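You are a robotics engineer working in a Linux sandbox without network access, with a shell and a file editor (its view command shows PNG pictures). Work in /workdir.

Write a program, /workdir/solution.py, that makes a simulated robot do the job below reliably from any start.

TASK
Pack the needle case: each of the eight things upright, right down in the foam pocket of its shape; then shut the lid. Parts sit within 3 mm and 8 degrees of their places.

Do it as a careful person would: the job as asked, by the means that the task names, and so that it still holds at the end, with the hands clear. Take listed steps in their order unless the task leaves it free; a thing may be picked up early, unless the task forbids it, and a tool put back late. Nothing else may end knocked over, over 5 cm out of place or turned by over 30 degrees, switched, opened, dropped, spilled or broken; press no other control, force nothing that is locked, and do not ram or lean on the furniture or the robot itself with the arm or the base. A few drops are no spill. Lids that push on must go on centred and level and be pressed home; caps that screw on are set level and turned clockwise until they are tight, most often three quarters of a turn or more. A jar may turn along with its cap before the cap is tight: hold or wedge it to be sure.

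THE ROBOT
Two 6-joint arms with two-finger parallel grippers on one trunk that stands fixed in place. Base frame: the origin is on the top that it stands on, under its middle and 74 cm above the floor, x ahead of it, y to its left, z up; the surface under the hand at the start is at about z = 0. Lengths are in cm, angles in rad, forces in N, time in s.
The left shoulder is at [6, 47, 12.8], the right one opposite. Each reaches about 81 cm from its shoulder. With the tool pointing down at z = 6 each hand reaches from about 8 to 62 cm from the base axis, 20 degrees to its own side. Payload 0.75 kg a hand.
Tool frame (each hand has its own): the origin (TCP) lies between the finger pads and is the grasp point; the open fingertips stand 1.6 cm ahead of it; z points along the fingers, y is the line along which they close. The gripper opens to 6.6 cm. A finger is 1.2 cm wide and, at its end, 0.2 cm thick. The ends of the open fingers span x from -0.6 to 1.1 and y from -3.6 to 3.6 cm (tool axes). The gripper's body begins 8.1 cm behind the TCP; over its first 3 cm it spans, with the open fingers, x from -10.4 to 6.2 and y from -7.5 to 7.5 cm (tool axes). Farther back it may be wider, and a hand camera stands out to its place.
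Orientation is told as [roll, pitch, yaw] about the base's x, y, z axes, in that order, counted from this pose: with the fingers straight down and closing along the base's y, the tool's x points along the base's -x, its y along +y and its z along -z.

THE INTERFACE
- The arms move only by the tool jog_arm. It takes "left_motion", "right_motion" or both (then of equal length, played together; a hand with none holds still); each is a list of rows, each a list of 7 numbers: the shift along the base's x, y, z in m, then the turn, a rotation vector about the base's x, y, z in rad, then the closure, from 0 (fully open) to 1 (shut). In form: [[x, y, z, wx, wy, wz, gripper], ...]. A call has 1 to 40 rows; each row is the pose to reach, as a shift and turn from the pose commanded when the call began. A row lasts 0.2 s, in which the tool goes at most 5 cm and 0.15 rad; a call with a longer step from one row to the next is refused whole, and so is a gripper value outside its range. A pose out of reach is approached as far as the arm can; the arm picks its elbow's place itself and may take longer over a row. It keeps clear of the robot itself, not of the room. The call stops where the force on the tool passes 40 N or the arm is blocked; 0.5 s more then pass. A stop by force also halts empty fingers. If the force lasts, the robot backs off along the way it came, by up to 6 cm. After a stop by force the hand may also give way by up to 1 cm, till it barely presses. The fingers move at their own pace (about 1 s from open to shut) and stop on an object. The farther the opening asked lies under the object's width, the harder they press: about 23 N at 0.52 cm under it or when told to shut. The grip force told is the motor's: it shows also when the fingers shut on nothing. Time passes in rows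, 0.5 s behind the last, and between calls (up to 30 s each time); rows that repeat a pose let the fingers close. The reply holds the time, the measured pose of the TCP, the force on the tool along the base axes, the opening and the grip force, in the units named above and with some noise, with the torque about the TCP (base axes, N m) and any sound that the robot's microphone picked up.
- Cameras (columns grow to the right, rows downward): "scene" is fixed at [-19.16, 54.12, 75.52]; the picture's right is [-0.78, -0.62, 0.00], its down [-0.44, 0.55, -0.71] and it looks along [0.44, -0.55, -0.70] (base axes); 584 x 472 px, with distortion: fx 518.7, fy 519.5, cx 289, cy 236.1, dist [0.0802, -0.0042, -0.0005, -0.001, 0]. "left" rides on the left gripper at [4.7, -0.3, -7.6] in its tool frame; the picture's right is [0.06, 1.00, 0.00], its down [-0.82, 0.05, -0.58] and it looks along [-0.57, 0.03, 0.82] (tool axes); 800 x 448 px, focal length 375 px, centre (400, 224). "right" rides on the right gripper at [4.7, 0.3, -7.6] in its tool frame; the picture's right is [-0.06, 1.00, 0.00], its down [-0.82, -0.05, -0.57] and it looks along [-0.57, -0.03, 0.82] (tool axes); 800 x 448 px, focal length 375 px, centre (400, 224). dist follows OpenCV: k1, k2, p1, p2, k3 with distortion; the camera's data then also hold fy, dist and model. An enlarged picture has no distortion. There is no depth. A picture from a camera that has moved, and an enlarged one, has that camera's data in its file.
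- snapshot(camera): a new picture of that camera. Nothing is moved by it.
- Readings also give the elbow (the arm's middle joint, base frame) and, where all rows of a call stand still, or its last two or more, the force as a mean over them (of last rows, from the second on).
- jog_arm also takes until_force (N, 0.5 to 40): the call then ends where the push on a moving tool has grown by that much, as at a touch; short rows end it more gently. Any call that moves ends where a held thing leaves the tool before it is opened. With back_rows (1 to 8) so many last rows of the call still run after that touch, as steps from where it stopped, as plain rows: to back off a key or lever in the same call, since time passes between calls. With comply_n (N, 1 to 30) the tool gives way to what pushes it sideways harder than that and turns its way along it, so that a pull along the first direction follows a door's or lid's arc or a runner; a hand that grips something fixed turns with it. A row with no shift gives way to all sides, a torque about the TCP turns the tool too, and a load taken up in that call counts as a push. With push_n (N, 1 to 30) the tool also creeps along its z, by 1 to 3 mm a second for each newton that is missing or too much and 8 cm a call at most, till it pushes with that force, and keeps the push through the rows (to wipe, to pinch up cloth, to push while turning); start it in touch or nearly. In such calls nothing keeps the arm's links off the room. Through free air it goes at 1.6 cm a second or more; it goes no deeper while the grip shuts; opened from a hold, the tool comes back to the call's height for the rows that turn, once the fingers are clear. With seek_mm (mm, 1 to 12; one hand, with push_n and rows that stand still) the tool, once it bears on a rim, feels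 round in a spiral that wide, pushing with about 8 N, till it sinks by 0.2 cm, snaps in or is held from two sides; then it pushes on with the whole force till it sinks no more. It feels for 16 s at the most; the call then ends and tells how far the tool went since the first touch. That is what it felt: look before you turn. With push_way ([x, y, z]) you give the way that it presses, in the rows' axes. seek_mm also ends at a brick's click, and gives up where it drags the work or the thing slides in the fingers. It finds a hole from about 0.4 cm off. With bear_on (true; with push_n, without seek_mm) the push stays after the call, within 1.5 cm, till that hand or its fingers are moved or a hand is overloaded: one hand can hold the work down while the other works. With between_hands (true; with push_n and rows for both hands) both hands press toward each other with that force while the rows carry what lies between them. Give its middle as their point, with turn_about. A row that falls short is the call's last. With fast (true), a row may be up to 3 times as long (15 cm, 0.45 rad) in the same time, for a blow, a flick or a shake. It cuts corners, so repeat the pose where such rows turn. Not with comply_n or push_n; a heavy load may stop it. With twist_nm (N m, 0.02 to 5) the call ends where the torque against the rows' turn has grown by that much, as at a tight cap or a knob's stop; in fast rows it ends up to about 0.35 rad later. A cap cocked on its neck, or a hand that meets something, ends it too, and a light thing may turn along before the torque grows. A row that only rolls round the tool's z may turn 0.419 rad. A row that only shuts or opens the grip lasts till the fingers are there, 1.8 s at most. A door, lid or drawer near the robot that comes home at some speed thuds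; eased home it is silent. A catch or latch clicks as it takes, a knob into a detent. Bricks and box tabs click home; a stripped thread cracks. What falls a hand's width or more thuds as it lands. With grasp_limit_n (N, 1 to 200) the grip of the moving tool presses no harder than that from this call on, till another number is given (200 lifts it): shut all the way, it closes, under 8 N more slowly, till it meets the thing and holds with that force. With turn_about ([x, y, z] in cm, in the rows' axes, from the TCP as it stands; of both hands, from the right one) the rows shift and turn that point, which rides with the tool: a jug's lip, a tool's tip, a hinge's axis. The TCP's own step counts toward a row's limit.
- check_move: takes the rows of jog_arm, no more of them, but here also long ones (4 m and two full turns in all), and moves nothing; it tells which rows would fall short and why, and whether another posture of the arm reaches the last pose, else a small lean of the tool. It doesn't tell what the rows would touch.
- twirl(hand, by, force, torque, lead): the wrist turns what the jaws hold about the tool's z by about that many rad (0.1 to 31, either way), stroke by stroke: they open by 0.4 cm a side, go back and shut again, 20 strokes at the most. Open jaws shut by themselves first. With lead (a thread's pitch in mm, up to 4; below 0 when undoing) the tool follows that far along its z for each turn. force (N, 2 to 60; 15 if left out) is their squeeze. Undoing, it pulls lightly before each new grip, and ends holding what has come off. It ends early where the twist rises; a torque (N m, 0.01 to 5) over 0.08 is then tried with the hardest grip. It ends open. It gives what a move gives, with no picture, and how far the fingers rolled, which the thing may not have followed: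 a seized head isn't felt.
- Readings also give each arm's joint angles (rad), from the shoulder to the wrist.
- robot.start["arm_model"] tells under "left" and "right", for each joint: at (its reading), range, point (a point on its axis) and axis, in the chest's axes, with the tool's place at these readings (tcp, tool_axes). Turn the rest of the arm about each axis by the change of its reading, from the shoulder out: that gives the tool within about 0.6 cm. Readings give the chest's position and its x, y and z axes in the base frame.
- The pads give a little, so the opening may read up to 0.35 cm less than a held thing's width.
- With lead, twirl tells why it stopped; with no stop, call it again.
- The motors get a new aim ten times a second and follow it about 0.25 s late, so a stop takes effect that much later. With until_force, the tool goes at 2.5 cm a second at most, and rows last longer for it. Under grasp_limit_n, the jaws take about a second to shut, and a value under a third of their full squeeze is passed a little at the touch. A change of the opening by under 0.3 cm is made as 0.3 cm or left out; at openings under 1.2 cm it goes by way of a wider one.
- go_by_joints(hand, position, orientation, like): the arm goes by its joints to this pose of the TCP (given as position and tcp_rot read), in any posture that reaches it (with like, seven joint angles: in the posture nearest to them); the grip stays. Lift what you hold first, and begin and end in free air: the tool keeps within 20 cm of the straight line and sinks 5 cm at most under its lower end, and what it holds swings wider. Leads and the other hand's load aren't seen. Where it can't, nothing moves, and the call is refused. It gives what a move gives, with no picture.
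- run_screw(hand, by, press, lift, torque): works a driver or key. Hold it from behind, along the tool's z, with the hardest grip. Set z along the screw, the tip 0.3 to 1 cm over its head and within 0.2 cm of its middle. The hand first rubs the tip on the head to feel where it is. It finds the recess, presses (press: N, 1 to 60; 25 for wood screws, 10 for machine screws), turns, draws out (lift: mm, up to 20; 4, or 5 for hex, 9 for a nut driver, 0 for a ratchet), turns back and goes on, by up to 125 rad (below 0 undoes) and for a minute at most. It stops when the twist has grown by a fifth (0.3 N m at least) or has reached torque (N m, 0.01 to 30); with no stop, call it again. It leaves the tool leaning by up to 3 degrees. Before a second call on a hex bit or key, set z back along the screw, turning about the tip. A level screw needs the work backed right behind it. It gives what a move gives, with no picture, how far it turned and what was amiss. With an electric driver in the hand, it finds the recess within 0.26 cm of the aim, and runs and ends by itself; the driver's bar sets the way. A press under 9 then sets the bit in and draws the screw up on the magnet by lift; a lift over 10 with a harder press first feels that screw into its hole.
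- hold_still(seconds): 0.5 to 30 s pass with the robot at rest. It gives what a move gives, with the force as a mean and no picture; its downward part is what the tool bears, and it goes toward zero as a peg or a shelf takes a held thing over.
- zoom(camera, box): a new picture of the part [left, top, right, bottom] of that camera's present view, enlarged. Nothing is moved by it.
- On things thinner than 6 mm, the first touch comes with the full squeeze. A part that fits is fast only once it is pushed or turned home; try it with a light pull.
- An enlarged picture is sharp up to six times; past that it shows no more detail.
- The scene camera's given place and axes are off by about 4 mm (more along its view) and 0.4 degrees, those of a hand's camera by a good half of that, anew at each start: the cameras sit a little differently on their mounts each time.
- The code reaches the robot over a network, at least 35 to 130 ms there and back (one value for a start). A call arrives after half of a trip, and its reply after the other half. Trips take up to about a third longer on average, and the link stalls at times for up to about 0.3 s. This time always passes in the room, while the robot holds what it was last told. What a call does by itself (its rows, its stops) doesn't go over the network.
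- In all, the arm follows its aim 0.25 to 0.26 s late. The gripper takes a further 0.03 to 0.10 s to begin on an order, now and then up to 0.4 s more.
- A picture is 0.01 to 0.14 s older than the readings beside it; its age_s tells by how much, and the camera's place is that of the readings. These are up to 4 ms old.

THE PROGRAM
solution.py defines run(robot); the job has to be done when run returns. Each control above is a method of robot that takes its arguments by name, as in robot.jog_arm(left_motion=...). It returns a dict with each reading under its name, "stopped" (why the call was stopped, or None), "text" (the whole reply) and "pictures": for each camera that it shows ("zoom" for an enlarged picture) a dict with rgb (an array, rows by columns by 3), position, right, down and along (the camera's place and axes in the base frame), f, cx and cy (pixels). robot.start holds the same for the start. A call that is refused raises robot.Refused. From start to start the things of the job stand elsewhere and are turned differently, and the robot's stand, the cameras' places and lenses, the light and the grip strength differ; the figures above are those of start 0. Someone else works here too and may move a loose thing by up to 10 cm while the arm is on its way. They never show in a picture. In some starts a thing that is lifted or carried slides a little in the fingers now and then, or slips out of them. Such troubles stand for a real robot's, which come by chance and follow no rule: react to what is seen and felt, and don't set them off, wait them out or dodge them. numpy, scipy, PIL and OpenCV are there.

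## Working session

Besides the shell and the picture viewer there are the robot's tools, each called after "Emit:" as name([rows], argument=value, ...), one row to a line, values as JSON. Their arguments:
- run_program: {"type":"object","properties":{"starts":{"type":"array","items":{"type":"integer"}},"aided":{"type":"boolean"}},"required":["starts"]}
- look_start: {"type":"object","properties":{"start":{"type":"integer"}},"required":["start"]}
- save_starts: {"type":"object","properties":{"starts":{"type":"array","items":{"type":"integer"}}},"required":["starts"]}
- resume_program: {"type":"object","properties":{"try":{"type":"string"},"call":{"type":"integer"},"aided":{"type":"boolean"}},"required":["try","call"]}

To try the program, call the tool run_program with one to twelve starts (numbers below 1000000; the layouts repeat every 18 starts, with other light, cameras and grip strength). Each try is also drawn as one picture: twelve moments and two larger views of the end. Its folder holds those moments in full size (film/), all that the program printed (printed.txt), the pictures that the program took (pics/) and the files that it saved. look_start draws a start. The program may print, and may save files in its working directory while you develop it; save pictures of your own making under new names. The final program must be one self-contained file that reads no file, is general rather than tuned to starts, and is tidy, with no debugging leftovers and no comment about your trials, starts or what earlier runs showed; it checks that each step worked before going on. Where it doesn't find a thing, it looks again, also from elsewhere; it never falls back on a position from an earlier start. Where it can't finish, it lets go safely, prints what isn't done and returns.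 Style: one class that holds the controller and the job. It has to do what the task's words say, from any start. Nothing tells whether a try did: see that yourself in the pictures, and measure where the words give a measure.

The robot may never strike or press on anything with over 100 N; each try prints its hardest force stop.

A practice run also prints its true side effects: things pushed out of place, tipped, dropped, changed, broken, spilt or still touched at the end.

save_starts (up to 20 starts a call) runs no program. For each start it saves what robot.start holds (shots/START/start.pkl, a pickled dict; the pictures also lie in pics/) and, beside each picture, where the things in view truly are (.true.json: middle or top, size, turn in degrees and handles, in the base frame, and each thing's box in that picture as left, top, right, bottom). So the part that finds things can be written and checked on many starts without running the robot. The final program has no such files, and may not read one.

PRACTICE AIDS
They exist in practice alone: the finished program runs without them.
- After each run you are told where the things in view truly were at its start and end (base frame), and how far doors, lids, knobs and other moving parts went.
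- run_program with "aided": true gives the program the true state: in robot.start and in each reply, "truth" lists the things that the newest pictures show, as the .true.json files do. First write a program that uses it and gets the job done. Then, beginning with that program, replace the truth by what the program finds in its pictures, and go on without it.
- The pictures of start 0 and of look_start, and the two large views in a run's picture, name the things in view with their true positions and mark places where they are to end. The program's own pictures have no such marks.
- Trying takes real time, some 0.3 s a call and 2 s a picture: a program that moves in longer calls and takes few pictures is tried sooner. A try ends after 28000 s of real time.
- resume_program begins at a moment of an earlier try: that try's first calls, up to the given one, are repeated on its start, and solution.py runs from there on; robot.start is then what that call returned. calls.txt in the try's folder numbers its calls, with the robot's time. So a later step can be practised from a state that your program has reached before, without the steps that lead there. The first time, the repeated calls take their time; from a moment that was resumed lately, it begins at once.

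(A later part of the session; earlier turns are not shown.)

```bash
cd /workdir && cat src/10_pictures.py src/30_seeing.py
```

```text
# ---------------------------------------------------------------------------------------------- pictures

def project(view, points):
    """The pixels of points that are given in the camera's frame."""
    return view.centre + view.focal * points[..., :2] / np.maximum(points[..., Z:], 0.05)


def pixels_of(view, points):
    """The pixels of points that are given in the base frame."""
    return project(view, carry(inverse(view.pose), points))


def rays(view, pixels):
    """The directions of pixels in the base frame, scaled to a depth of one."""
    return np.c_[(np.atleast_2d(pixels) - view.centre) / view.focal, np.ones(np.size(pixels) // 2)] @ view.pose[:3, :3].T


def sample(image, pixels):
    pixels = np.clip(pixels, -9, 9999).astype(np.float32)
    return cv2.remap(image, pixels[..., 0], pixels[..., 1], cv2.INTER_LINEAR)


def paint(image, pixels, value):
    """Fills the convex hull of the pixels."""
    hull = cv2.convexHull(np.round(np.clip(pixels, -9999, 9999) * 16).astype(np.int32))
    cv2.fillConvexPoly(image, hull, value, shift=4)


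def colour_mask(view, colour):
    """One where the view has this colour, else zero."""
    if colour not in view.masks:
        low, high, least = COLOURS[colour]
        hue, saturation, value = np.moveaxis(view.hsv, -1, 0)
        match = ((hue - low) % 360 < high - low) & (saturation > least) & (saturation * value > 9)
        view.masks[colour] = match.astype(np.float32)
    return view.masks[colour]


def profiles(image, pixels, normals, radius):
    """The image along lines across edge points, in steps of half a pixel, and the offsets of the steps."""
    offsets = np.arange(-radius - 1.5, radius + 1.6, 0.5)
    lines = pixels[:, None] + offsets[:, None] * normals[:, None]
    aside = normals[:, None, ::-1] * [1.5, -1.5]
    return (sample(image, lines - aside) + sample(image, lines) + sample(image, lines + aside)) / 3, offsets


def peaks(strength, preference, offsets):
    """Where each row of strengths has its most preferred peak, and how strong that is."""
    before, here, after = strength[:, :-2], strength[:, 1:-1], strength[:, 2:]
    score = np.where((here >= before) & (here >= after), (strength * preference)[:, 1:-1], 0)
    best = np.arange(len(score)), score.argmax(1)
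    fine = 0.25 * (before[best] - after[best]) / np.minimum(before[best] - 2 * here[best] + after[best], -1e-6)
    return offsets[1:-1][best[1]] + np.clip(fine, -0.25, 0.25), score[best]


def converge(views, place, doubt, stages, noise=1.2):
    """Fits a model to edges in some views.

    `place` turns steps of the unknowns, whose covariance is `doubt`, into poses of the model in the base
    frame as the views see it. Each stage is a radius in pixels and a function that, given a view, a pose
    and that radius, returns model points, the pixels where they were found, the normals of the edges
    there, and how many points it looked for. `noise` is the error of a point in pixels.
    Gives the step, its covariance, how many points fit and how many were looked for.
    """
    size = len(doubt)
    step, left = np.zeros(size), doubt
    for radius, match in stages:
        matches = [match(view, place(step), radius) for view in views]
        for _ in range(3):
            poses = place(step + 1e-5 * np.eye(size + 1, size, -1))
            errors = np.hstack([((pixels_of(view, carry(poses, points)) - pixels) * normals).sum(-1)
                                for view, (points, pixels, normals, _) in zip(views, matches)])
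            slopes = (errors[1:] - errors[0]) / 1e-5
            pulls = slopes / (1 + (errors[0] / max(0.7, radius / 4)) ** 2) / max(noise, radius / 3) ** 2
            left = doubt @ inverse(np.eye(size) + pulls @ slopes.T @ doubt)
            step = left @ pulls @ (slopes.T @ step - errors[0])
    return step, (left + left.T) / 2, np.sum(np.abs(errors[0]) < 0.45 * radius), sum(match[3] for match in matches)


def pins(points, pixels):
    """A match that ties model points to pixels."""
    return np.repeat(points, 2, 0), np.repeat(pixels, 2, 0), np.tile(np.eye(2), (len(points), 1)), 0


def case_edges(eye, pockets):
    """The edges of the case's rim and of these pockets that show from an eye, in the case's frame.

    Gives points, normals that point to the brighter or yellower side, and whether yellow marks the edge.
    """
    outer, outward = rectangle(CASE_X, CASE_Y, 25)
    parts = [(outer + [0, 0, RIM_Z], -outward, outward[:, Y] < 0.5, False),
             (outer - RIM_WIDTH * outward + [0, 0, RIM_Z], outward, np.ones(len(outer), bool), False)]
    for pocket in pockets:
        floor, normals = pocket_edge(pocket.kind)
        depth, local = FOAM_Z - pocket.seat[Z, 3], carry(inverse(pocket.seat), eye)
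        lip = floor + [0, 0, depth - CHAMFER]
        bevel_shows = ((local - lip) * ([0, 0, 1] - normals)).sum(1) > 0
        lip[~bevel_shows] += CHAMFER * (normals[~bevel_shows] + [0, 0, 1])
        behind = pocket_margin(pocket.kind, lip - (local - lip) * lip[:, Z:] / (local - lip)[:, Z:])
        above = pocket_margin(pocket.kind, floor + (local - floor) * depth / local[:, Z:])
        lip, floor, normals = carry(pocket.seat, lip), carry(pocket.seat, floor), normals @ pocket.seat[:3, :3].T
        parts += [(lip, -normals, behind > 0.15, True), (lip, normals, behind < -0.15, False),
                  (floor + [0, 0, 0.04], -normals, above > 0.2, True)]
    return (np.vstack([points[shows] for points, _, shows, _ in parts]),
            np.vstack([normals[shows] for _, normals, shows, _ in parts]),
            np.concatenate([np.full(shows.sum(), yellow) for _, _, shows, yellow in parts]))

    # ------------------------------------------------------------------------------------------ looking

    @staticmethod
    def white_of(rgb):
        """A camera's colour cast, from the bright parts of a picture that mostly shows the grey table."""
        colours = cv2.blur(rgb, (5, 5)).reshape(-1, 3) + 1.0
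        bright = colours[colours.sum(1) >= np.percentile(colours.sum(1), 70)]
        return np.median(bright / bright.mean(1, keepdims=True), 0).astype(np.float32)

    @staticmethod
    def camera_of(picture):
        axes = np.c_[picture['right'], picture['down'], picture['along']]
        return nudge(np.r_[picture['position'], Rotation.from_matrix(axes).as_rotvec()])

    def camera_pose(self, view, bias):
        pose = view.given @ nudge(bias[..., MOUNTS[view.camera]]) @ nudge(bias[..., VIEW])
        if view.camera == 'scene':
            return pose
        return tool_pose(view.camera, view.joints + bias[..., OFFSETS[view.camera]]) @ pose

    def look(self, camera):
        """Takes a picture."""
        return self.view_of(camera, self.robot.snapshot(camera=camera)['pictures'][camera])

    def look_closer(self, view, thing, margin=0.7):
        """Takes an enlarged picture of a thing; it is also exposed for that part alone."""
        pixels = pixels_of(view, carry(thing.pose @ shift(z=thing.kind.half[Z]), CORNERS * (thing.kind.half + margin)))
        size = np.array(view.free.shape[::-1])
        half = np.clip(np.ptp(np.clip(pixels, 0, size), axis=0) / 2, 0.16 * size, size / 2)
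        centre = np.clip((np.clip(pixels.min(0), 0, size) + np.clip(pixels.max(0), 0, size)) / 2, half, size - half)
        part = np.r_[centre - half, centre + half].round().astype(int).tolist()
        return self.view_of(view.camera, self.robot.zoom(camera=view.camera, box=part)['pictures']['zoom'])

    def view_of(self, camera, picture):
        """A picture without cast or distortion, with its camera's pose and the part that the fingers cover."""
        image, focal = picture['rgb'] / self.white[camera], picture['f']
        centre = np.array([picture['cx'], picture['cy']]) - 0.5
        if 'dist' in picture:
            lens, ideal = (np.array([[focal, 0, centre[0]], [0, fy, centre[1]], [0, 0, 1]])
                           for fy in (picture['fy'], focal))
            image = cv2.undistort(image, lens, np.array(picture['dist']), None, ideal)
        image = cv2.GaussianBlur(image, (0, 0), 0.7)
        view = Record(camera=camera, image=image, hsv=cv2.cvtColor(cv2.GaussianBlur(image, (0, 0), 0.7), cv2.COLOR_RGB2HSV),
                      focal=focal, centre=centre, given=self.camera_of(picture), masks={},
                      free=np.ones(image.shape[:2], np.uint8))
        if camera != 'scene':
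            view.joints, view.gap = self.read_joints(camera), self.reading[camera + '_finger_gap']
            view.given = inverse(tool_pose(camera, view.joints)) @ view.given
            view.mount = view.given @ nudge(self.bias[MOUNTS[camera]])
            for shape in FINGER_SHAPES:
                for side in SIDE.values():
                    points = (shape + [0, view.gap / 2, 0]) * [1, side, 1]
                    paint(view.free, project(view, carry(inverse(view.mount), points)), 0)
            view.free = cv2.erode(view.free, np.ones((int(focal / 25),) * 2))
        view.pose = self.camera_pose(view, self.bias)
        return view

    @staticmethod
    def shows(view, points, boxes):
        """Whether points lie in the picture, covered neither by a box nor by a finger."""
        local = carry(inverse(view.pose), points)
        pixels = project(view, local)
        inside = ((pixels > 3) & (pixels < np.array(view.free.shape[::-1]) - 4)).all(-1)
        column, row = np.moveaxis(np.where(inside[..., None], pixels, 0).astype(int), -1, 0)
        free = view.free[row, column] > 0
        if view.camera != 'scene':
            free |= np.abs(carry(view.mount, local)[..., Y]) < view.gap / 2 + 0.3
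        return inside & free & ~hidden(view.pose[..., None, :3, 3], points, boxes)

    def covers(self, view):
        """The boxes of the large things that can hide others in a view."""
        boxes = MAST + (self.case_boxes()[:1] + self.lid_boxes(self.lid_angle) if self.case_known else [])
        if view.camera == 'scene':
            for arm in ARMS:
                centres, radii = arm_balls(arm, self.joints(arm), OPEN)
                boxes = boxes + [box(shift(*centre), (0, 0, 0), 0.6 * radius) for centre, radius in zip(centres, radii)]
        return boxes

    def viewpoints(self, arm, targets, near, far, boxes=()):
        """Clear tool poses that aim the arm's camera at the targets, and which of them it sees from each."""
        view, count = self.view_of(arm, self.robot.start['pictures'][arm]), 1500
        view.mount, view.gap = self.hands[arm].mount, 0.0
        azimuth, roll = self.random.uniform(0, 2 * np.pi, (2, count))
        poses = turn(Z, azimuth) @ turn(Y, self.random.uniform(0, 0.8, count)) @ turn(Z, roll) @ DOWN
        ways = (poses @ view.mount)[:, :3, :3] @ [0, -0.2, 1]
        aims = (targets[self.random.integers(len(targets), size=count)] + 3 * targets.mean(0)) / 4
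        poses[:, :3, 3] = aims - ways * self.random.uniform(near, far, (count, 1)) - (poses @ view.mount)[:, :3, 3]
        poses = poses[(reserve(solve_joints(arm, poses)) > 0.05) & (ways[:, Z] < -0.65)]
        poses = poses[self.clearances(arm, solve_joints(arm, poses), OPEN, self.obstacles()).min(-1) > 2][:200]
        view.pose = poses @ view.mount
        return poses, self.shows(view, targets, self.covers(view) + list(boxes))

    def visit(self, arm, poses, merits):
        """Takes a picture from the best of the tool poses that there is a way to."""
        for index in np.argsort(-merits)[:4]:
            try:
                self.travel(arm, poses[index])
                self.set_gap(arm, OPEN)
                return self.look(arm)
            except self.Trouble:
                continue
        raise self.Trouble(f'the {arm} camera can reach no place to look from')

    # ------------------------------------------------------------------------------------------ the room and the case

    def find_walls(self, view):
        """Puts walls where the bright table ends, ahead of the robot and to its right."""
        brightness = np.log(view.image.mean(2) + 8)
        self.walls = []
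        for axis, sign, reaches, along in ((X, 1, np.arange(56, 86, 0.5), np.arange(-50, 50.0)),
                                           (Y, -1, np.arange(49, 78, 0.5), np.arange(18, 60.0))):
            points = grid(sign * reaches, along, [0])[:, [axis, 1 - axis, Z]]
            lines = sample(brightness, pixels_of(view, points).reshape(len(reaches), -1, 2))
            seen = self.shows(view, points, []).reshape(lines.shape)
            drops = (np.clip(lines[:-6] - lines[6:], -0.6, 0.6) * (seen[:-6] & seen[6:])).sum(1)
            drops /= np.maximum((seen[:-6] & seen[6:]).sum(1), 12)
            edge = reaches[drops.argmax() + 3] if drops.max() > 0.3 else reaches[12]
            self.walls.append(box(shift(*np.eye(3)[axis] * sign * (edge - 1 + 500)), (500, 500, 500)))

    def search_case(self, view):
        """The pose at which the pattern of the pockets shows best in a view, or None."""
        cell, reach = 0.4, 40
        xs, ys, steps = np.arange(-5, 82, cell), np.arange(-40, 40, cell), cell * np.arange(-reach, reach + 1)
        colours = ['yellow'] + [pocket.kind.colour for pocket in self.pockets if pocket.filled]
        coloured = sample(np.max([colour_mask(view, colour) for colour in colours], 0),
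                          pixels_of(view, grid(xs, ys, [3.7])).reshape(len(xs), len(ys), 2))
        points = grid(steps, steps, [0])
        pattern = -0.6 * (np.abs(points[:, :2]) < [CASE_X, CASE_Y]).all(1)
        for pocket in self.pockets:
            pattern[pocket_margin(pocket.kind, carry(inverse(pocket.seat), points)) > 0] = 1
        pattern = pattern.reshape(len(steps), -1).astype(np.float32)
        best = (0.12 * np.sum(pattern > 0), None)
        for yaw in circle(120):
            turned = cv2.warpAffine(pattern, cv2.getRotationMatrix2D((reach, reach), np.degrees(yaw), 1), pattern.shape)
            _, score, _, (j, i) = cv2.minMaxLoc(cv2.matchTemplate(coloured, turned, cv2.TM_CCORR))
            if score > best[0]:
                best = (score, shift(xs[i + reach], ys[j + reach]) @ turn(Z, yaw))
        return best[1]

    def fit_case(self, view, guess=None):
        """Fits the case's edges in a view, from where it is expected or from a guess. If they fit, this
        improves the calibration and the case's pose."""
        channels = np.dstack([view.image.mean(2), view.image[..., :2].min(2) - view.image[..., 2]])
        channels = channels / (cv2.blur(channels[..., 0], (31, 31))[..., None] + 20)
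        boxes = self.lid_boxes(self.lid_angle) + self.thing_boxes()
        held = view.camera != 'scene' and self.hands[view.camera].held
        if held:
            boxes.append(thing_box(Record(kind=held.kind, pose=view.pose @ inverse(view.mount) @ held.pose)))

        def match(_, pose, radius):
            eye = carry(inverse(pose), view.pose[:3, 3])[0]
            points, normals, yellow = case_edges(eye, [pocket for pocket in self.pockets if not pocket.filled])
            keep = self.shows(view, carry(pose, points), []) & ~hidden(
                carry(self.case_pose(), eye), carry(self.case_pose(), points), boxes)
            points, normals, yellow = points[keep], normals[keep], yellow[keep]
            if not len(points):
                return pins(points, points[:, :2])
            pixels, ahead, inner = (pixels_of(view, carry(pose, points + 0.01 * way))
                                    for way in (0, np.cross([0, 0, 1], normals), normals))
            across = (ahead - pixels)[:, ::-1] * [1, -1] / length(ahead - pixels)[:, None]
            across *= np.sign(((inner - pixels) * across).sum(1))[:, None]
            lines, offsets = profiles(channels, pixels, across, radius)
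            lines = np.where(yellow[:, None], lines[..., 1], lines[..., 0])
            found, strength = peaks(lines[:, 2:] - lines[:, :-2], np.exp(-(offsets[1:-1] / radius) ** 2), offsets[1:-1])
            good = strength > 0.025
            return points[good], (pixels + found[:, None] * across)[good], across[good], len(points)

        def place(step):
            return view.pose @ inverse(self.camera_pose(view, self.bias + step)) @ self.case_pose(self.bias + step)

        stages = [(radius, match) for radius in (12, 8, 5, 3, 3)]
        if guess is not None:
            marks = grid([-9, 0, 9], [-4, 4], [3.7])
            stages.insert(0, (20, lambda *_: pins(marks, pixels_of(view, carry(guess, marks)))))
        step, doubt, fitting, sought = converge([view], place, self.doubt, stages)
        view.misses_case = sought > 120 and fitting < 0.3 * sought
        if fitting < max(50, 0.55 * sought):
            return False
        self.bias, self.doubt = self.bias + step, doubt
        view.pose = self.camera_pose(view, self.bias)
        self.forget(VIEW, VIEW_SPREAD)
        self.bias[VIEW] = 0
        return True

    def forget(self, part, spread):
        """Treats some unknowns as known no better than to this spread."""
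        self.doubt[part, :] = self.doubt[:, part] = 0
        self.doubt[part, part] = np.diag(spread ** 2)

    def locate_case(self, view, anew=False):
        """Searches a view for the case and fits it there; anew, it may be anywhere."""
        guess = self.search_case(view)
        if guess is None:
            return False
        before = self.bias.copy(), self.doubt.copy()
        if anew:
            self.bias[CASE] = guess[X, 3], guess[Y, 3], np.arctan2(guess[Y, X], guess[X, X])
            self.forget(CASE, SPREAD[CASE])
        if self.fit_case(view, guess):
            self.case_known = True
            return True
        self.bias, self.doubt = before
        return False

    def follow_case(self, view):
        """Finds the case again if it has been moved."""
        if not self.locate_case(view, anew=True):
            self.locate_case(self.look('scene'), anew=True)

    def calibrate(self, arm, count):
        """Looks at the case in postures that differ as much as they can, until so many views have fitted."""
        hand, postures = self.hands[arm], []
        for _ in range(count + 6):
            if self.case_known:
                targets = carry(self.case_pose(), grid(np.linspace(-13, 13, 7), np.linspace(-8, 8, 5), [RIM_Z + 0.1]))
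                poses, seen = self.viewpoints(arm, targets, 20, 36)
            else:
                poses, seen = self.viewpoints(arm, grid(np.arange(14, 62, 4), np.arange(-20, 21, 4), [FOAM_Z]), 30, 50)
            joints = solve_joints(arm, poses)
            novelty = np.min([length((joints - old) * [2, 2, 2, 1.5, 1.5, 0.6]) for old in postures]
                             + [np.full(len(poses), 2.0)], 0)
            view = self.visit(arm, poses, seen.mean(1) ** 2 * novelty)
            postures.append(view.joints)
            if self.locate_case(view, anew=not self.case_known) or (not hand.slack and self.fit_case(view)):
                hand.slack = max(0.0, hand.slack - 1)
                count -= 1
                if not count:
                    return
        raise self.Trouble(f'the {arm} camera does not find the case')
```

```bash
cd /workdir && cat src/40_things.py src/50_plan.py
```

```text
    # ------------------------------------------------------------------------------------------ the things

    def silhouette(self, view, kind, pose):
        """The slabs of a thing from far to near: their points, their pixels and their colour.
        What lies below the foam's top is raised to it."""
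        height = carry(inverse(pose), view.pose[:3, 3])[0, Z]
        floor = self.support(pose[:3, 3])
        slabs = []
        for points, colour in sorted(kind.slabs, key=lambda slab: -np.abs(slab[0][:, Z] - height).min()):
            placed = carry(pose, points)
            if placed[:, Z].max() > floor:
                placed[:, Z] = np.maximum(placed[:, Z], floor - 0.2)
                slabs.append((points, pixels_of(view, placed), colour))
        return slabs

    def support(self, points):
        """The height of the surface under points."""
        local = carry(inverse(self.case_pose()), points).reshape(np.shape(points))
        return FOAM_Z * (self.case_known & (np.abs(local[..., :2]) < [CASE_X, CASE_Y]).all(-1))

    def telling(self, view, kind, but=None):
        """One where a thing's colour in a view can come neither from a packed thing nor from a pocket's floor."""
        usable = np.ones(view.free.shape, np.float32)
        for pocket in self.pockets if self.case_known else []:
            seat = self.seated(pocket).pose
            if pocket.filled and pocket is not but:
                for _, pixels, _ in self.silhouette(view, pocket.kind, seat):
                    paint(usable, pixels, 0)
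            elif kind is WEIGHT and pocket is not but:
                rim = pocket_edge(pocket.kind)[0] * 1.15 + [0, 0, FOAM_Z - seat[Z, 3]]
                paint(usable, pixels_of(view, carry(seat, rim)), 0)
        return cv2.erode(usable, np.ones((5, 5)))

    def rate(self, view, kind, poses, reach, usable):
        """How well a thing covers its colours in a view at each pose, if it may shift across the view by
        `reach`. Gives the scores up to one, the shifts in pixels and the shares that can be seen."""
        shapes = [self.silhouette(view, kind, pose) for pose in poses]
        depth = carry(inverse(view.pose) @ poses[0], [0, 0, kind.half[Z]])[0, Z]
        cell, border = max(0.16 * view.focal / max(depth, 5), 0.7), int(reach / 0.16)
        outlines = [pixels for shape in shapes for _, pixels, _ in shape] or [view.centre]
        everything = np.clip(np.vstack(outlines), -150, 950)
        low = everything.min(0) - 6 * cell
        columns, rows = ((everything.max(0) - low) / cell + 7).astype(int)
        pixels = low + cell * grid(np.arange(-border, rows + border), np.arange(-border, columns + border))[:, ::-1]
        ahead = view.pose[:3, 3] + rays(view, pixels) * max(depth - length(kind.half), 1)
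        pixels = pixels.reshape(rows + 2 * border, -1, 2)
        usable = sample(usable, pixels) * self.shows(view, ahead, self.covers(view)).reshape(pixels.shape[:2])
        colours = sorted({colour for _, colour in kind.slabs if colour})
        shown = np.dstack([sample(colour_mask(view, colour), pixels) * usable for colour in colours])
        results = []
        for shape in shapes:
            drawn = np.zeros((rows, columns, len(colours)), np.float32)
            for _, outline, colour in shape:
                paint(drawn, (outline - low) / cell, [int(colour == other) for other in colours])
            whole = drawn.max(2)
            hit, seen, around = (cv2.matchTemplate(image, pattern, cv2.TM_CCORR) for image, pattern in (
                (shown, drawn), (usable, whole), (shown.max(2), cv2.dilate(whole, np.ones((11, 11))))))
            _, score, _, place = cv2.minMaxLoc(2 * hit / (0.9 * seen + around + 0.1 * whole.sum() + 1))
            results.append((score, cell * (np.array(place) - border), seen[place[::-1]] / (whole.sum() + 1)))
        return [np.array(column) for column in zip(*results)]

    def match_thing(self, view, kind, usable, pose, radius):
        """Finds a thing's outline and the borders of its colour near where they would lie at a pose."""
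        slabs, boxes = self.silhouette(view, kind, pose), self.covers(view)
        labels = np.zeros(view.free.shape, np.float32)
        for number, (_, pixels, _) in enumerate(slabs, 1):
            paint(labels, pixels, number)
        coloured = np.array([False] + [colour == kind.colour for _, _, colour in slabs])
        parts = [(np.zeros((0, 3)), np.zeros((0, 2)), np.zeros((0, 2)), np.zeros(0, bool))]
        for number, (points, pixels, _) in enumerate(slabs, 1):
            hull = cv2.convexHull(pixels.astype(np.float32), returnPoints=False).ravel()
            sides = pixels[np.roll(hull, -1)] - pixels[hull]
            ends = np.cumsum(length(sides))
            spots = np.linspace(0, ends[-1], int(np.clip(ends[-1] / 4, 12, 120)), endpoint=False)
            side = np.searchsorted(ends, spots, 'right')
            share = 1 - ((ends[side] - spots) / length(sides[side]))[:, None]
            points = points[hull[side]] * (1 - share) + points[np.roll(hull, -1)[side]] * share
            at = pixels_of(view, carry(pose, points))
            normals = sides[side][:, ::-1] * [1, -1] / length(sides[side])[:, None]
            inner, outer = np.round(sample(labels, np.round([at - 2 * normals, at + 2.5 * normals]))).astype(int)
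            keep = (inner == number) & (outer < number) & self.shows(view, carry(pose, points), boxes)
            border = coloured[inner] != coloured[outer]
            keep &= border | (outer == 0)
            parts.append((points[keep], at[keep], normals[keep] * (1 if coloured[number] else -1), border[keep]))
        points, pixels, normals, border = (np.concatenate(part) for part in zip(*parts))
        if not len(points):
            return pins(points, pixels)
        lines, offsets = profiles(view.image, pixels, normals, radius)
        inside, _ = profiles(colour_mask(view, kind.colour), pixels - 2.5 * normals, normals, radius)
        outside, _ = profiles(colour_mask(view, kind.colour) * usable, pixels + 3 * normals, normals, radius)
        preference = np.where(border[:, None], 0.15 + inside, 0.3) * (1.05 - outside) * np.exp(-(offsets / radius) ** 2)
        found, strength = peaks(length(lines[:, 4:] - lines[:, :-4]), preference[:, 2:-2], offsets[2:-2])
        good = strength > 2
        return points[good], (pixels + found[:, None] * normals)[good], normals[good], len(points)

    def fit_thing(self, views, kind, guesses, frame, spread, reach, pocket=None, tries=2):
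        """The best fit of a thing in some views, from guesses that are each a pose and a handicap. It may
        differ from them by the spread, which is given as shifts and turns in a frame."""
        usable = {id(view): self.telling(view, kind, pocket) for view in views}
        poses, handicaps = (np.array(column) for column in zip(*guesses))
        ratings = {id(view): self.rate(view, kind, poses, reach, usable[id(view)]) for view in views}
        corners = (CORNERS + [0, 0, 1]) * kind.half
        scale = np.mean([view.focal / length(view.pose[:3, 3] - frame[:3, 3]) for view in views])
        fits = []
        for index in np.argsort(handicaps - np.mean([rating[0] for rating in ratings.values()], 0))[:tries]:
            def place(step):
                return frame @ nudge(step) @ inverse(frame) @ poses[index]

            def roughly(view, *_):
                return pins(corners, pixels_of(view, carry(poses[index], corners)) + ratings[id(view)][1][index])

            def finely(view, pose, radius):
                return self.match_thing(view, kind, usable[id(view)], pose, radius)

            stages = [(20, roughly)] + [(max(3.0, size * scale), finely) for size in (0.3, 0.18, 0.1, 0.06)]
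            step, _, fitting, sought = converge(views, place, np.diag(spread) ** 2, stages, max(1.2, 0.07 * scale))
            score, _, seen = (np.mean(column) for column in zip(*(
                self.rate(view, kind, [place(step)], 0, usable[id(view)]) for view in views)))
            fits.append(Record(kind=kind, pose=place(step), score=score * (fitting >= 8), seen=seen, fitting=fitting,
                               merit=score + 0.15 * fitting / (sought + 1) - handicaps[index], sure=True))
        return max(fits, key=lambda fit: fit.merit)

    def sightings(self, view):
        """The loose things that a view shows, the clearest first."""
        found = []
        for kind in KINDS:
            if all(pocket.filled for pocket in self.pockets if pocket.kind is kind):
                continue
            blobs = colour_mask(view, kind.colour) * self.telling(view, kind) * view.free
            blobs = cv2.morphologyEx(blobs, cv2.MORPH_CLOSE, np.ones((5, 5)))
            _, _, stats, centres = cv2.connectedComponentsWithStats(blobs.astype(np.uint8))
            for area, way in zip(stats[1:, cv2.CC_STAT_AREA], rays(view, centres[1:])):
                for level in (0.0, FOAM_Z):
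                    depth = (level + kind.half[Z] - view.pose[Z, 3]) / min(way[Z], -0.01)
                    spot = view.pose[:3, 3] + depth * way
                    if (area > 12 and 0.8 < area * (depth / view.focal) ** 2 < 60 and self.support(spot) == level
                            and -10 < spot[X] < 75 and abs(spot[Y]) < 60 and (not level or kind.name in self.upset)):
                        found.append(self.fit_loose(view, kind, shift(spot[X], spot[Y], level)))
        things = []
        for thing in sorted(found, key=lambda thing: -thing.merit):
            if thing.score > 0.66 and all(length(middle(thing) - middle(other)) > 3.0 for other in things):
                things.append(thing)
        return things

    def fit_loose(self, view, kind, place):
        """The best fit of a thing near a place on the table or on the foam. It is sure if it lies as it
        was known to lie."""
        known = next((thing for thing in self.loose
                      if thing.kind is kind and length((middle(thing) - place[:3, 3])[:2]) < 3.0), None)
        expected = np.eye(4) if known is None else known.pose
        guesses = [shift(*place[:2, 3] - middle(known)[:2]) @ known.pose] if known else []
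        guesses = guesses + [place @ pose for pose in lying_poses(kind)]
        handicap = 0.04 + 0.7 * length(view.pose[:3, 3] - place[:3, 3]) / view.focal
        spread = [3, 3, 0.04, 0.004, 0.004, 0.2] if place[Z, 3] == 0 else [3, 3, 0.3, 0.1, 0.1, 0.2]
        fit = self.fit_thing([view], kind, [(pose, handicap * (not lies_alike(kind, pose, expected)))
                                            for pose in guesses], place, spread, 2.2)
        fit.sure = lies_alike(kind, fit.pose, expected) and (known.sure if known else kind.name not in self.upset)
        return fit

    def observe(self, view):
        """Updates the list of loose things from a view, and gives those that it shows."""
        things, kept = self.sightings(view), []
        for old in self.loose:
            again = [new for new in things if length(middle(new) - middle(old)) < 3.0]
            if again and again[0].seen < min(0.6, old.seen):
                things = [new for new in things if new is not again[0]]
                kept.append(old)
            elif not again:
                (score,), _, (seen,) = self.rate(view, old.kind, [old.pose], 1.5, self.telling(view, old.kind))
                if seen < 0.7 or score > 0.4 or view.camera == 'scene':
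                    kept.append(old)
        self.loose = []
        for thing in things + kept:
            if self.missing(thing.kind) > 0:
                self.loose.append(thing)
        return things

    def look_at(self, thing, earlier=()):
        """Takes an enlarged picture of a thing at a slant, from another side than some earlier views."""
        targets, options = carry(thing.pose, (0.7 * CORNERS * [1, 1, 0.3] + [0, 0, 1.8]) * thing.kind.half), []
        for arm in ARMS:
            poses, seen = self.viewpoints(arm, targets, 15, 26, self.thing_boxes(thing))
            ways = (poses @ self.hands[arm].mount)[:, :3, 3] - middle(thing)
            ways /= length(ways)[:, None]
            others = [view.pose[:3, 3] - middle(thing) for view in earlier] + [np.array([0, 0, 1.0])]
            merits = seen.mean(1) ** 2 * np.min([length(ways - way / length(way)) for way in others], 0)
            merits *= 1 + 0.3 * any(view.camera == arm for view in earlier[-1:])
            options.append((merits.max(initial=0), arm, poses, merits))
        view = self.visit(*max(options, key=lambda option: option[0])[1:])
        self.fit_case(view)
        return self.look_closer(view, thing, 2.0)

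    def examine(self, thing):
        """Looks from three sides how a thing lies that may have fallen over."""
        kind, views = thing.kind, []
        for _ in range(3):
            views.append(self.look_at(thing, views))
        self.loose = [other for other in self.loose if other is not thing]
        centre, down = shift(*middle(thing)), shift(z=-kind.half[Z])
        place = shift(*centre[:2, 3], self.support(centre[:3, 3]))
        fit = self.fit_thing(views, kind, [(place @ pose, 0) for pose in lying_poses(kind)], place,
                             [3, 3, 0.04, 0.004, 0.004, 0.2], 2.5, tries=8)
        tumbled = [(centre @ nudge(np.r_[0, 0, 0, spin]) @ down, 0.03)
                   for spin in Rotation.random(400, self.random).as_rotvec()]
        fit = max(fit, self.fit_thing(views, kind, tumbled + [(fit.pose, 0.03)], centre, [3, 3, 3, 0.4, 0.4, 0.4], 2.5,
                                      tries=8), key=lambda fit: fit.merit)
        if fit.score < 0.66:
            raise self.Trouble(f'the {kind.name} is not where it was')
        over = fit.pose @ shift(z=kind.half[Z]) @ turn(Y, np.pi) @ down
        if kind is DRIVE and self.lettering(views, over) > self.lettering(views, fit.pose):
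            fit.pose = over
        self.loose.append(fit)

    def lettering(self, views, pose):
        """How much contrast the views show on the upper halves of the drive's faces, which bear its label."""
        total = 0.0
        for view in views:
            eye = carry(inverse(pose), view.pose[:3, 3])[0]
            points = carry(pose, grid(np.linspace(-1.8, 1.8, 37), [np.sign(eye[Y]) * 0.8], np.linspace(2.7, 3.8, 8)))
            red = np.log(sample(view.image[..., 0], pixels_of(view, points).reshape(37, 8, 2)) + 10)
            seen = self.shows(view, points, self.covers(view)).reshape(red.shape)
            total += np.sum(np.abs(np.diff(red, axis=0)) * seen[1:]) * max(abs(eye[Y]) / length(eye) - 0.2, 0)
        return total

    def missing(self, kind):
        """How many things of a kind are not accounted for."""
        wanted = sum(pocket.kind is kind and not pocket.filled for pocket in self.pockets)
        return wanted - sum(thing.kind is kind for thing in self.loose)

    def search(self, around=None):
        """Looks over the table, first near a place if one is given, until no thing is missing."""
        spots = grid(np.arange(-2, 68, 3), np.arange(-51, 52, 3), [1.5])
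        spots[:, Z] += self.support(spots)
        spots = spots[distances(spots, self.room_boxes() + self.lid_boxes(self.lid_angle)) > 1]
        worth = np.full(len(spots), 1.0)
        if around is not None:
            worth += 300 * np.exp(-length(spots[:, :2] - around[:2]) ** 2 / 100)
        for attempt in range(16):
            if not any(self.missing(kind) for kind in KINDS):
                return
            if attempt % 5 == 2:
                for arm in ARMS:
                    self.park(arm)
                self.observe(self.look('scene'))
                continue
            options = []
            for arm in ARMS:
                for spot in spots[self.random.choice(len(spots), 4, p=worth / worth.sum())]:
                    near = length(spots - spot) < 22
                    poses, seen = self.viewpoints(arm, spots[near], 24, 42)
                    gains = seen @ worth[near] * (1 + (self.tool(arm)[Z, 3] < 22))
                    options.append((gains.max(initial=0), arm, poses, gains))
            view = self.visit(*max(options, key=lambda option: option[0])[1:])
            self.fit_case(view)
            self.observe(view)
            worth[self.shows(view, spots, self.covers(view)) & (length(spots - view.pose[:3, 3]) < 55)] *= 0.03

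    # ------------------------------------------------------------------------------------------ choosing grips

    def holds(self, arm, thing, grips, taking, but=None):
        """For each grip, the lowest price of taking or leaving a thing with it, the tool's pose and the gap.

        To take a thing, the fingers may stand askew to it; it then turns as they close.
        """
        skews = np.array([0, -0.25, 0.25, -0.5, 0.5][:5 if taking and thing.kind.turns != ROUND else 1])
        spun = moved(thing.pose @ shift(z=thing.kind.half[Z]), np.outer(skews, [0, 0, 0, 0, 0, 1]))
        stands = (spun @ shift(z=-thing.kind.half[Z]))[:, None] @ alike(thing.kind)
        poses = stands.reshape(-1, 1, 4, 4) @ np.array([grip.pose for grip in grips])
        skews, widths = np.repeat(np.abs(skews), thing.kind.turns)[:, None], np.array([grip.width for grip in grips])
        gaps = np.minimum(widths + (TAKING_ROOM if taking else LEAVING_ROOM) + 4 * skews, OPEN)
        lean = np.arccos(np.clip(-poses[..., Z, Z], -1, 1))
        sight = poses[..., :2, :3] @ (self.hands[arm].mount - PINCH)[:3, 3] / 10
        end_on = np.exp(-(length(sight) / 0.3) ** 2)
        prices = 3 * lean ** 2 + 1.5 * end_on + 14 * skews + 0.3 * length(poses[..., :3, X] - self.tool(arm)[:3, X])
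        prices[(lean > 1.2) | (np.abs(poses[..., Z, Y]) > 0.35) | (widths + 5 * skews > 6)] = np.inf
        for stage in (poses, self.before(poses)):
            good = np.isfinite(prices)
            prices[good] += self.strain(arm, stage[good], gaps[good], self.obstacles(but))
        best = prices.argmin(0), np.arange(len(grips))
        return prices[best] + [grip.price / 2 for grip in grips], poses[best], gaps[best]

    def before(self, poses):
        """From where the hand comes to tool poses: over the case from above, elsewhere along its fingers."""
        over_case = self.support((poses @ PINCH)[..., :3, 3]) > 0
        return np.where(over_case[..., None, None], HOVER @ poses, poses @ BACK)

    def plan(self, thing, pocket):
        """The best next move of a thing toward a pocket: into it, or to a place on the table from which it
        can be gripped better. Its price is infinite if there is none."""
        kind, seat = thing.kind, self.seated(pocket)
        takes = {arm: self.holds(arm, thing, kind.grips, True, thing)[0]
                 + pocket.failures * self.random.uniform(0, 3, len(kind.grips)) for arm in ARMS}
        gives = {arm: self.holds(arm, seat, kind.grips, False, thing)[0] for arm in ARMS}
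        best = min((Record(price=(takes[arm] + gives[arm]).min(), arm=arm, thing=thing, pocket=pocket, goal=seat,
                           grip=kind.grips[(takes[arm] + gives[arm]).argmin()]) for arm in ARMS),
                   key=lambda move: move.price)
        ideal = 9 + sum(min(prices.min() for prices in ends.values()) for ends in (takes, gives))
        if best.price <= ideal:
            return best

        def link(ends, stop, taking):
            """The lowest price, with arm and grip, for a move between one of the ends and the stop."""
            options = [(np.inf, None, None)]
            for arm, prices in ends.items():
                chosen = [index for index in np.argsort(prices)[:40] if np.isfinite(prices[index])]
                if chosen:
                    totals = prices[chosen] + self.holds(arm, stop, [kind.grips[i] for i in chosen], taking, thing)[0]
                    options.append((totals.min(), arm, kind.grips[chosen[totals.argmin()]]))
            return min(options, key=lambda option: option[0])

        ways = resting(kind)
        steps_now = max(ways, key=lambda way: np.abs(way[0][Z, :2]) @ np.abs(thing.pose[Z, :2])
                        + way[0][Z, Z] * thing.pose[Z, Z])[1]
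        ways = [way for way in ways if steps_now - 1 <= way[1] <= steps_now]
        for count, place in enumerate(self.free_places(thing, 200)):
            lying, steps = ways[count % len(ways)]
            stop = Record(kind=kind, pose=place @ lying)
            first, arm, grip = link(takes, stop, False)
            if first + 6 < best.price:
                handy = min(length(place[:2, 3] - [32, side * 27]) for side in SIDE.values())
                price = 6 + first + min(link(gives, stop, True)[0], 30 * (steps + 1) + handy / 2 if steps_now else np.inf)
                if price < best.price:
                    best = Record(price=price, arm=arm, thing=thing, pocket=None, goal=stop, grip=grip)
            if best.price < ideal + 0.1 * count:
                break
        return best

    def free_places(self, thing, count):
        """Poses on the table, turned at random, where there is room for a thing."""
        spots = self.random.uniform([12, -42, 3], [54, 42, 3], (6 * count, 3))
        spots = spots[distances(spots, self.obstacles(thing)[1:]) > length(thing.kind.half) + 3][:count]
        return shift(spots[:, X], spots[:, Y]) @ turn(Z, self.random.uniform(0, 2 * np.pi, len(spots)))

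    def next_move(self):
        """The move to make next. Pockets that are hard to reach come first, and those that gave trouble last."""
        def order(pocket):
            place = self.seated(pocket).pose[:2, 3]
            return pocket.failures, -min(length(place - [SHOULDER_X, side * SHOULDER_Y]) for side in SIDE.values())

        for pocket in sorted((pocket for pocket in self.pockets if not pocket.filled), key=order):
            moves = [self.plan(thing, pocket) for thing in self.loose if thing.kind is pocket.kind]
            if any(np.isfinite(move.price) for move in moves):
                return pocket, min(moves, key=lambda move: move.price)
        return None, None
```

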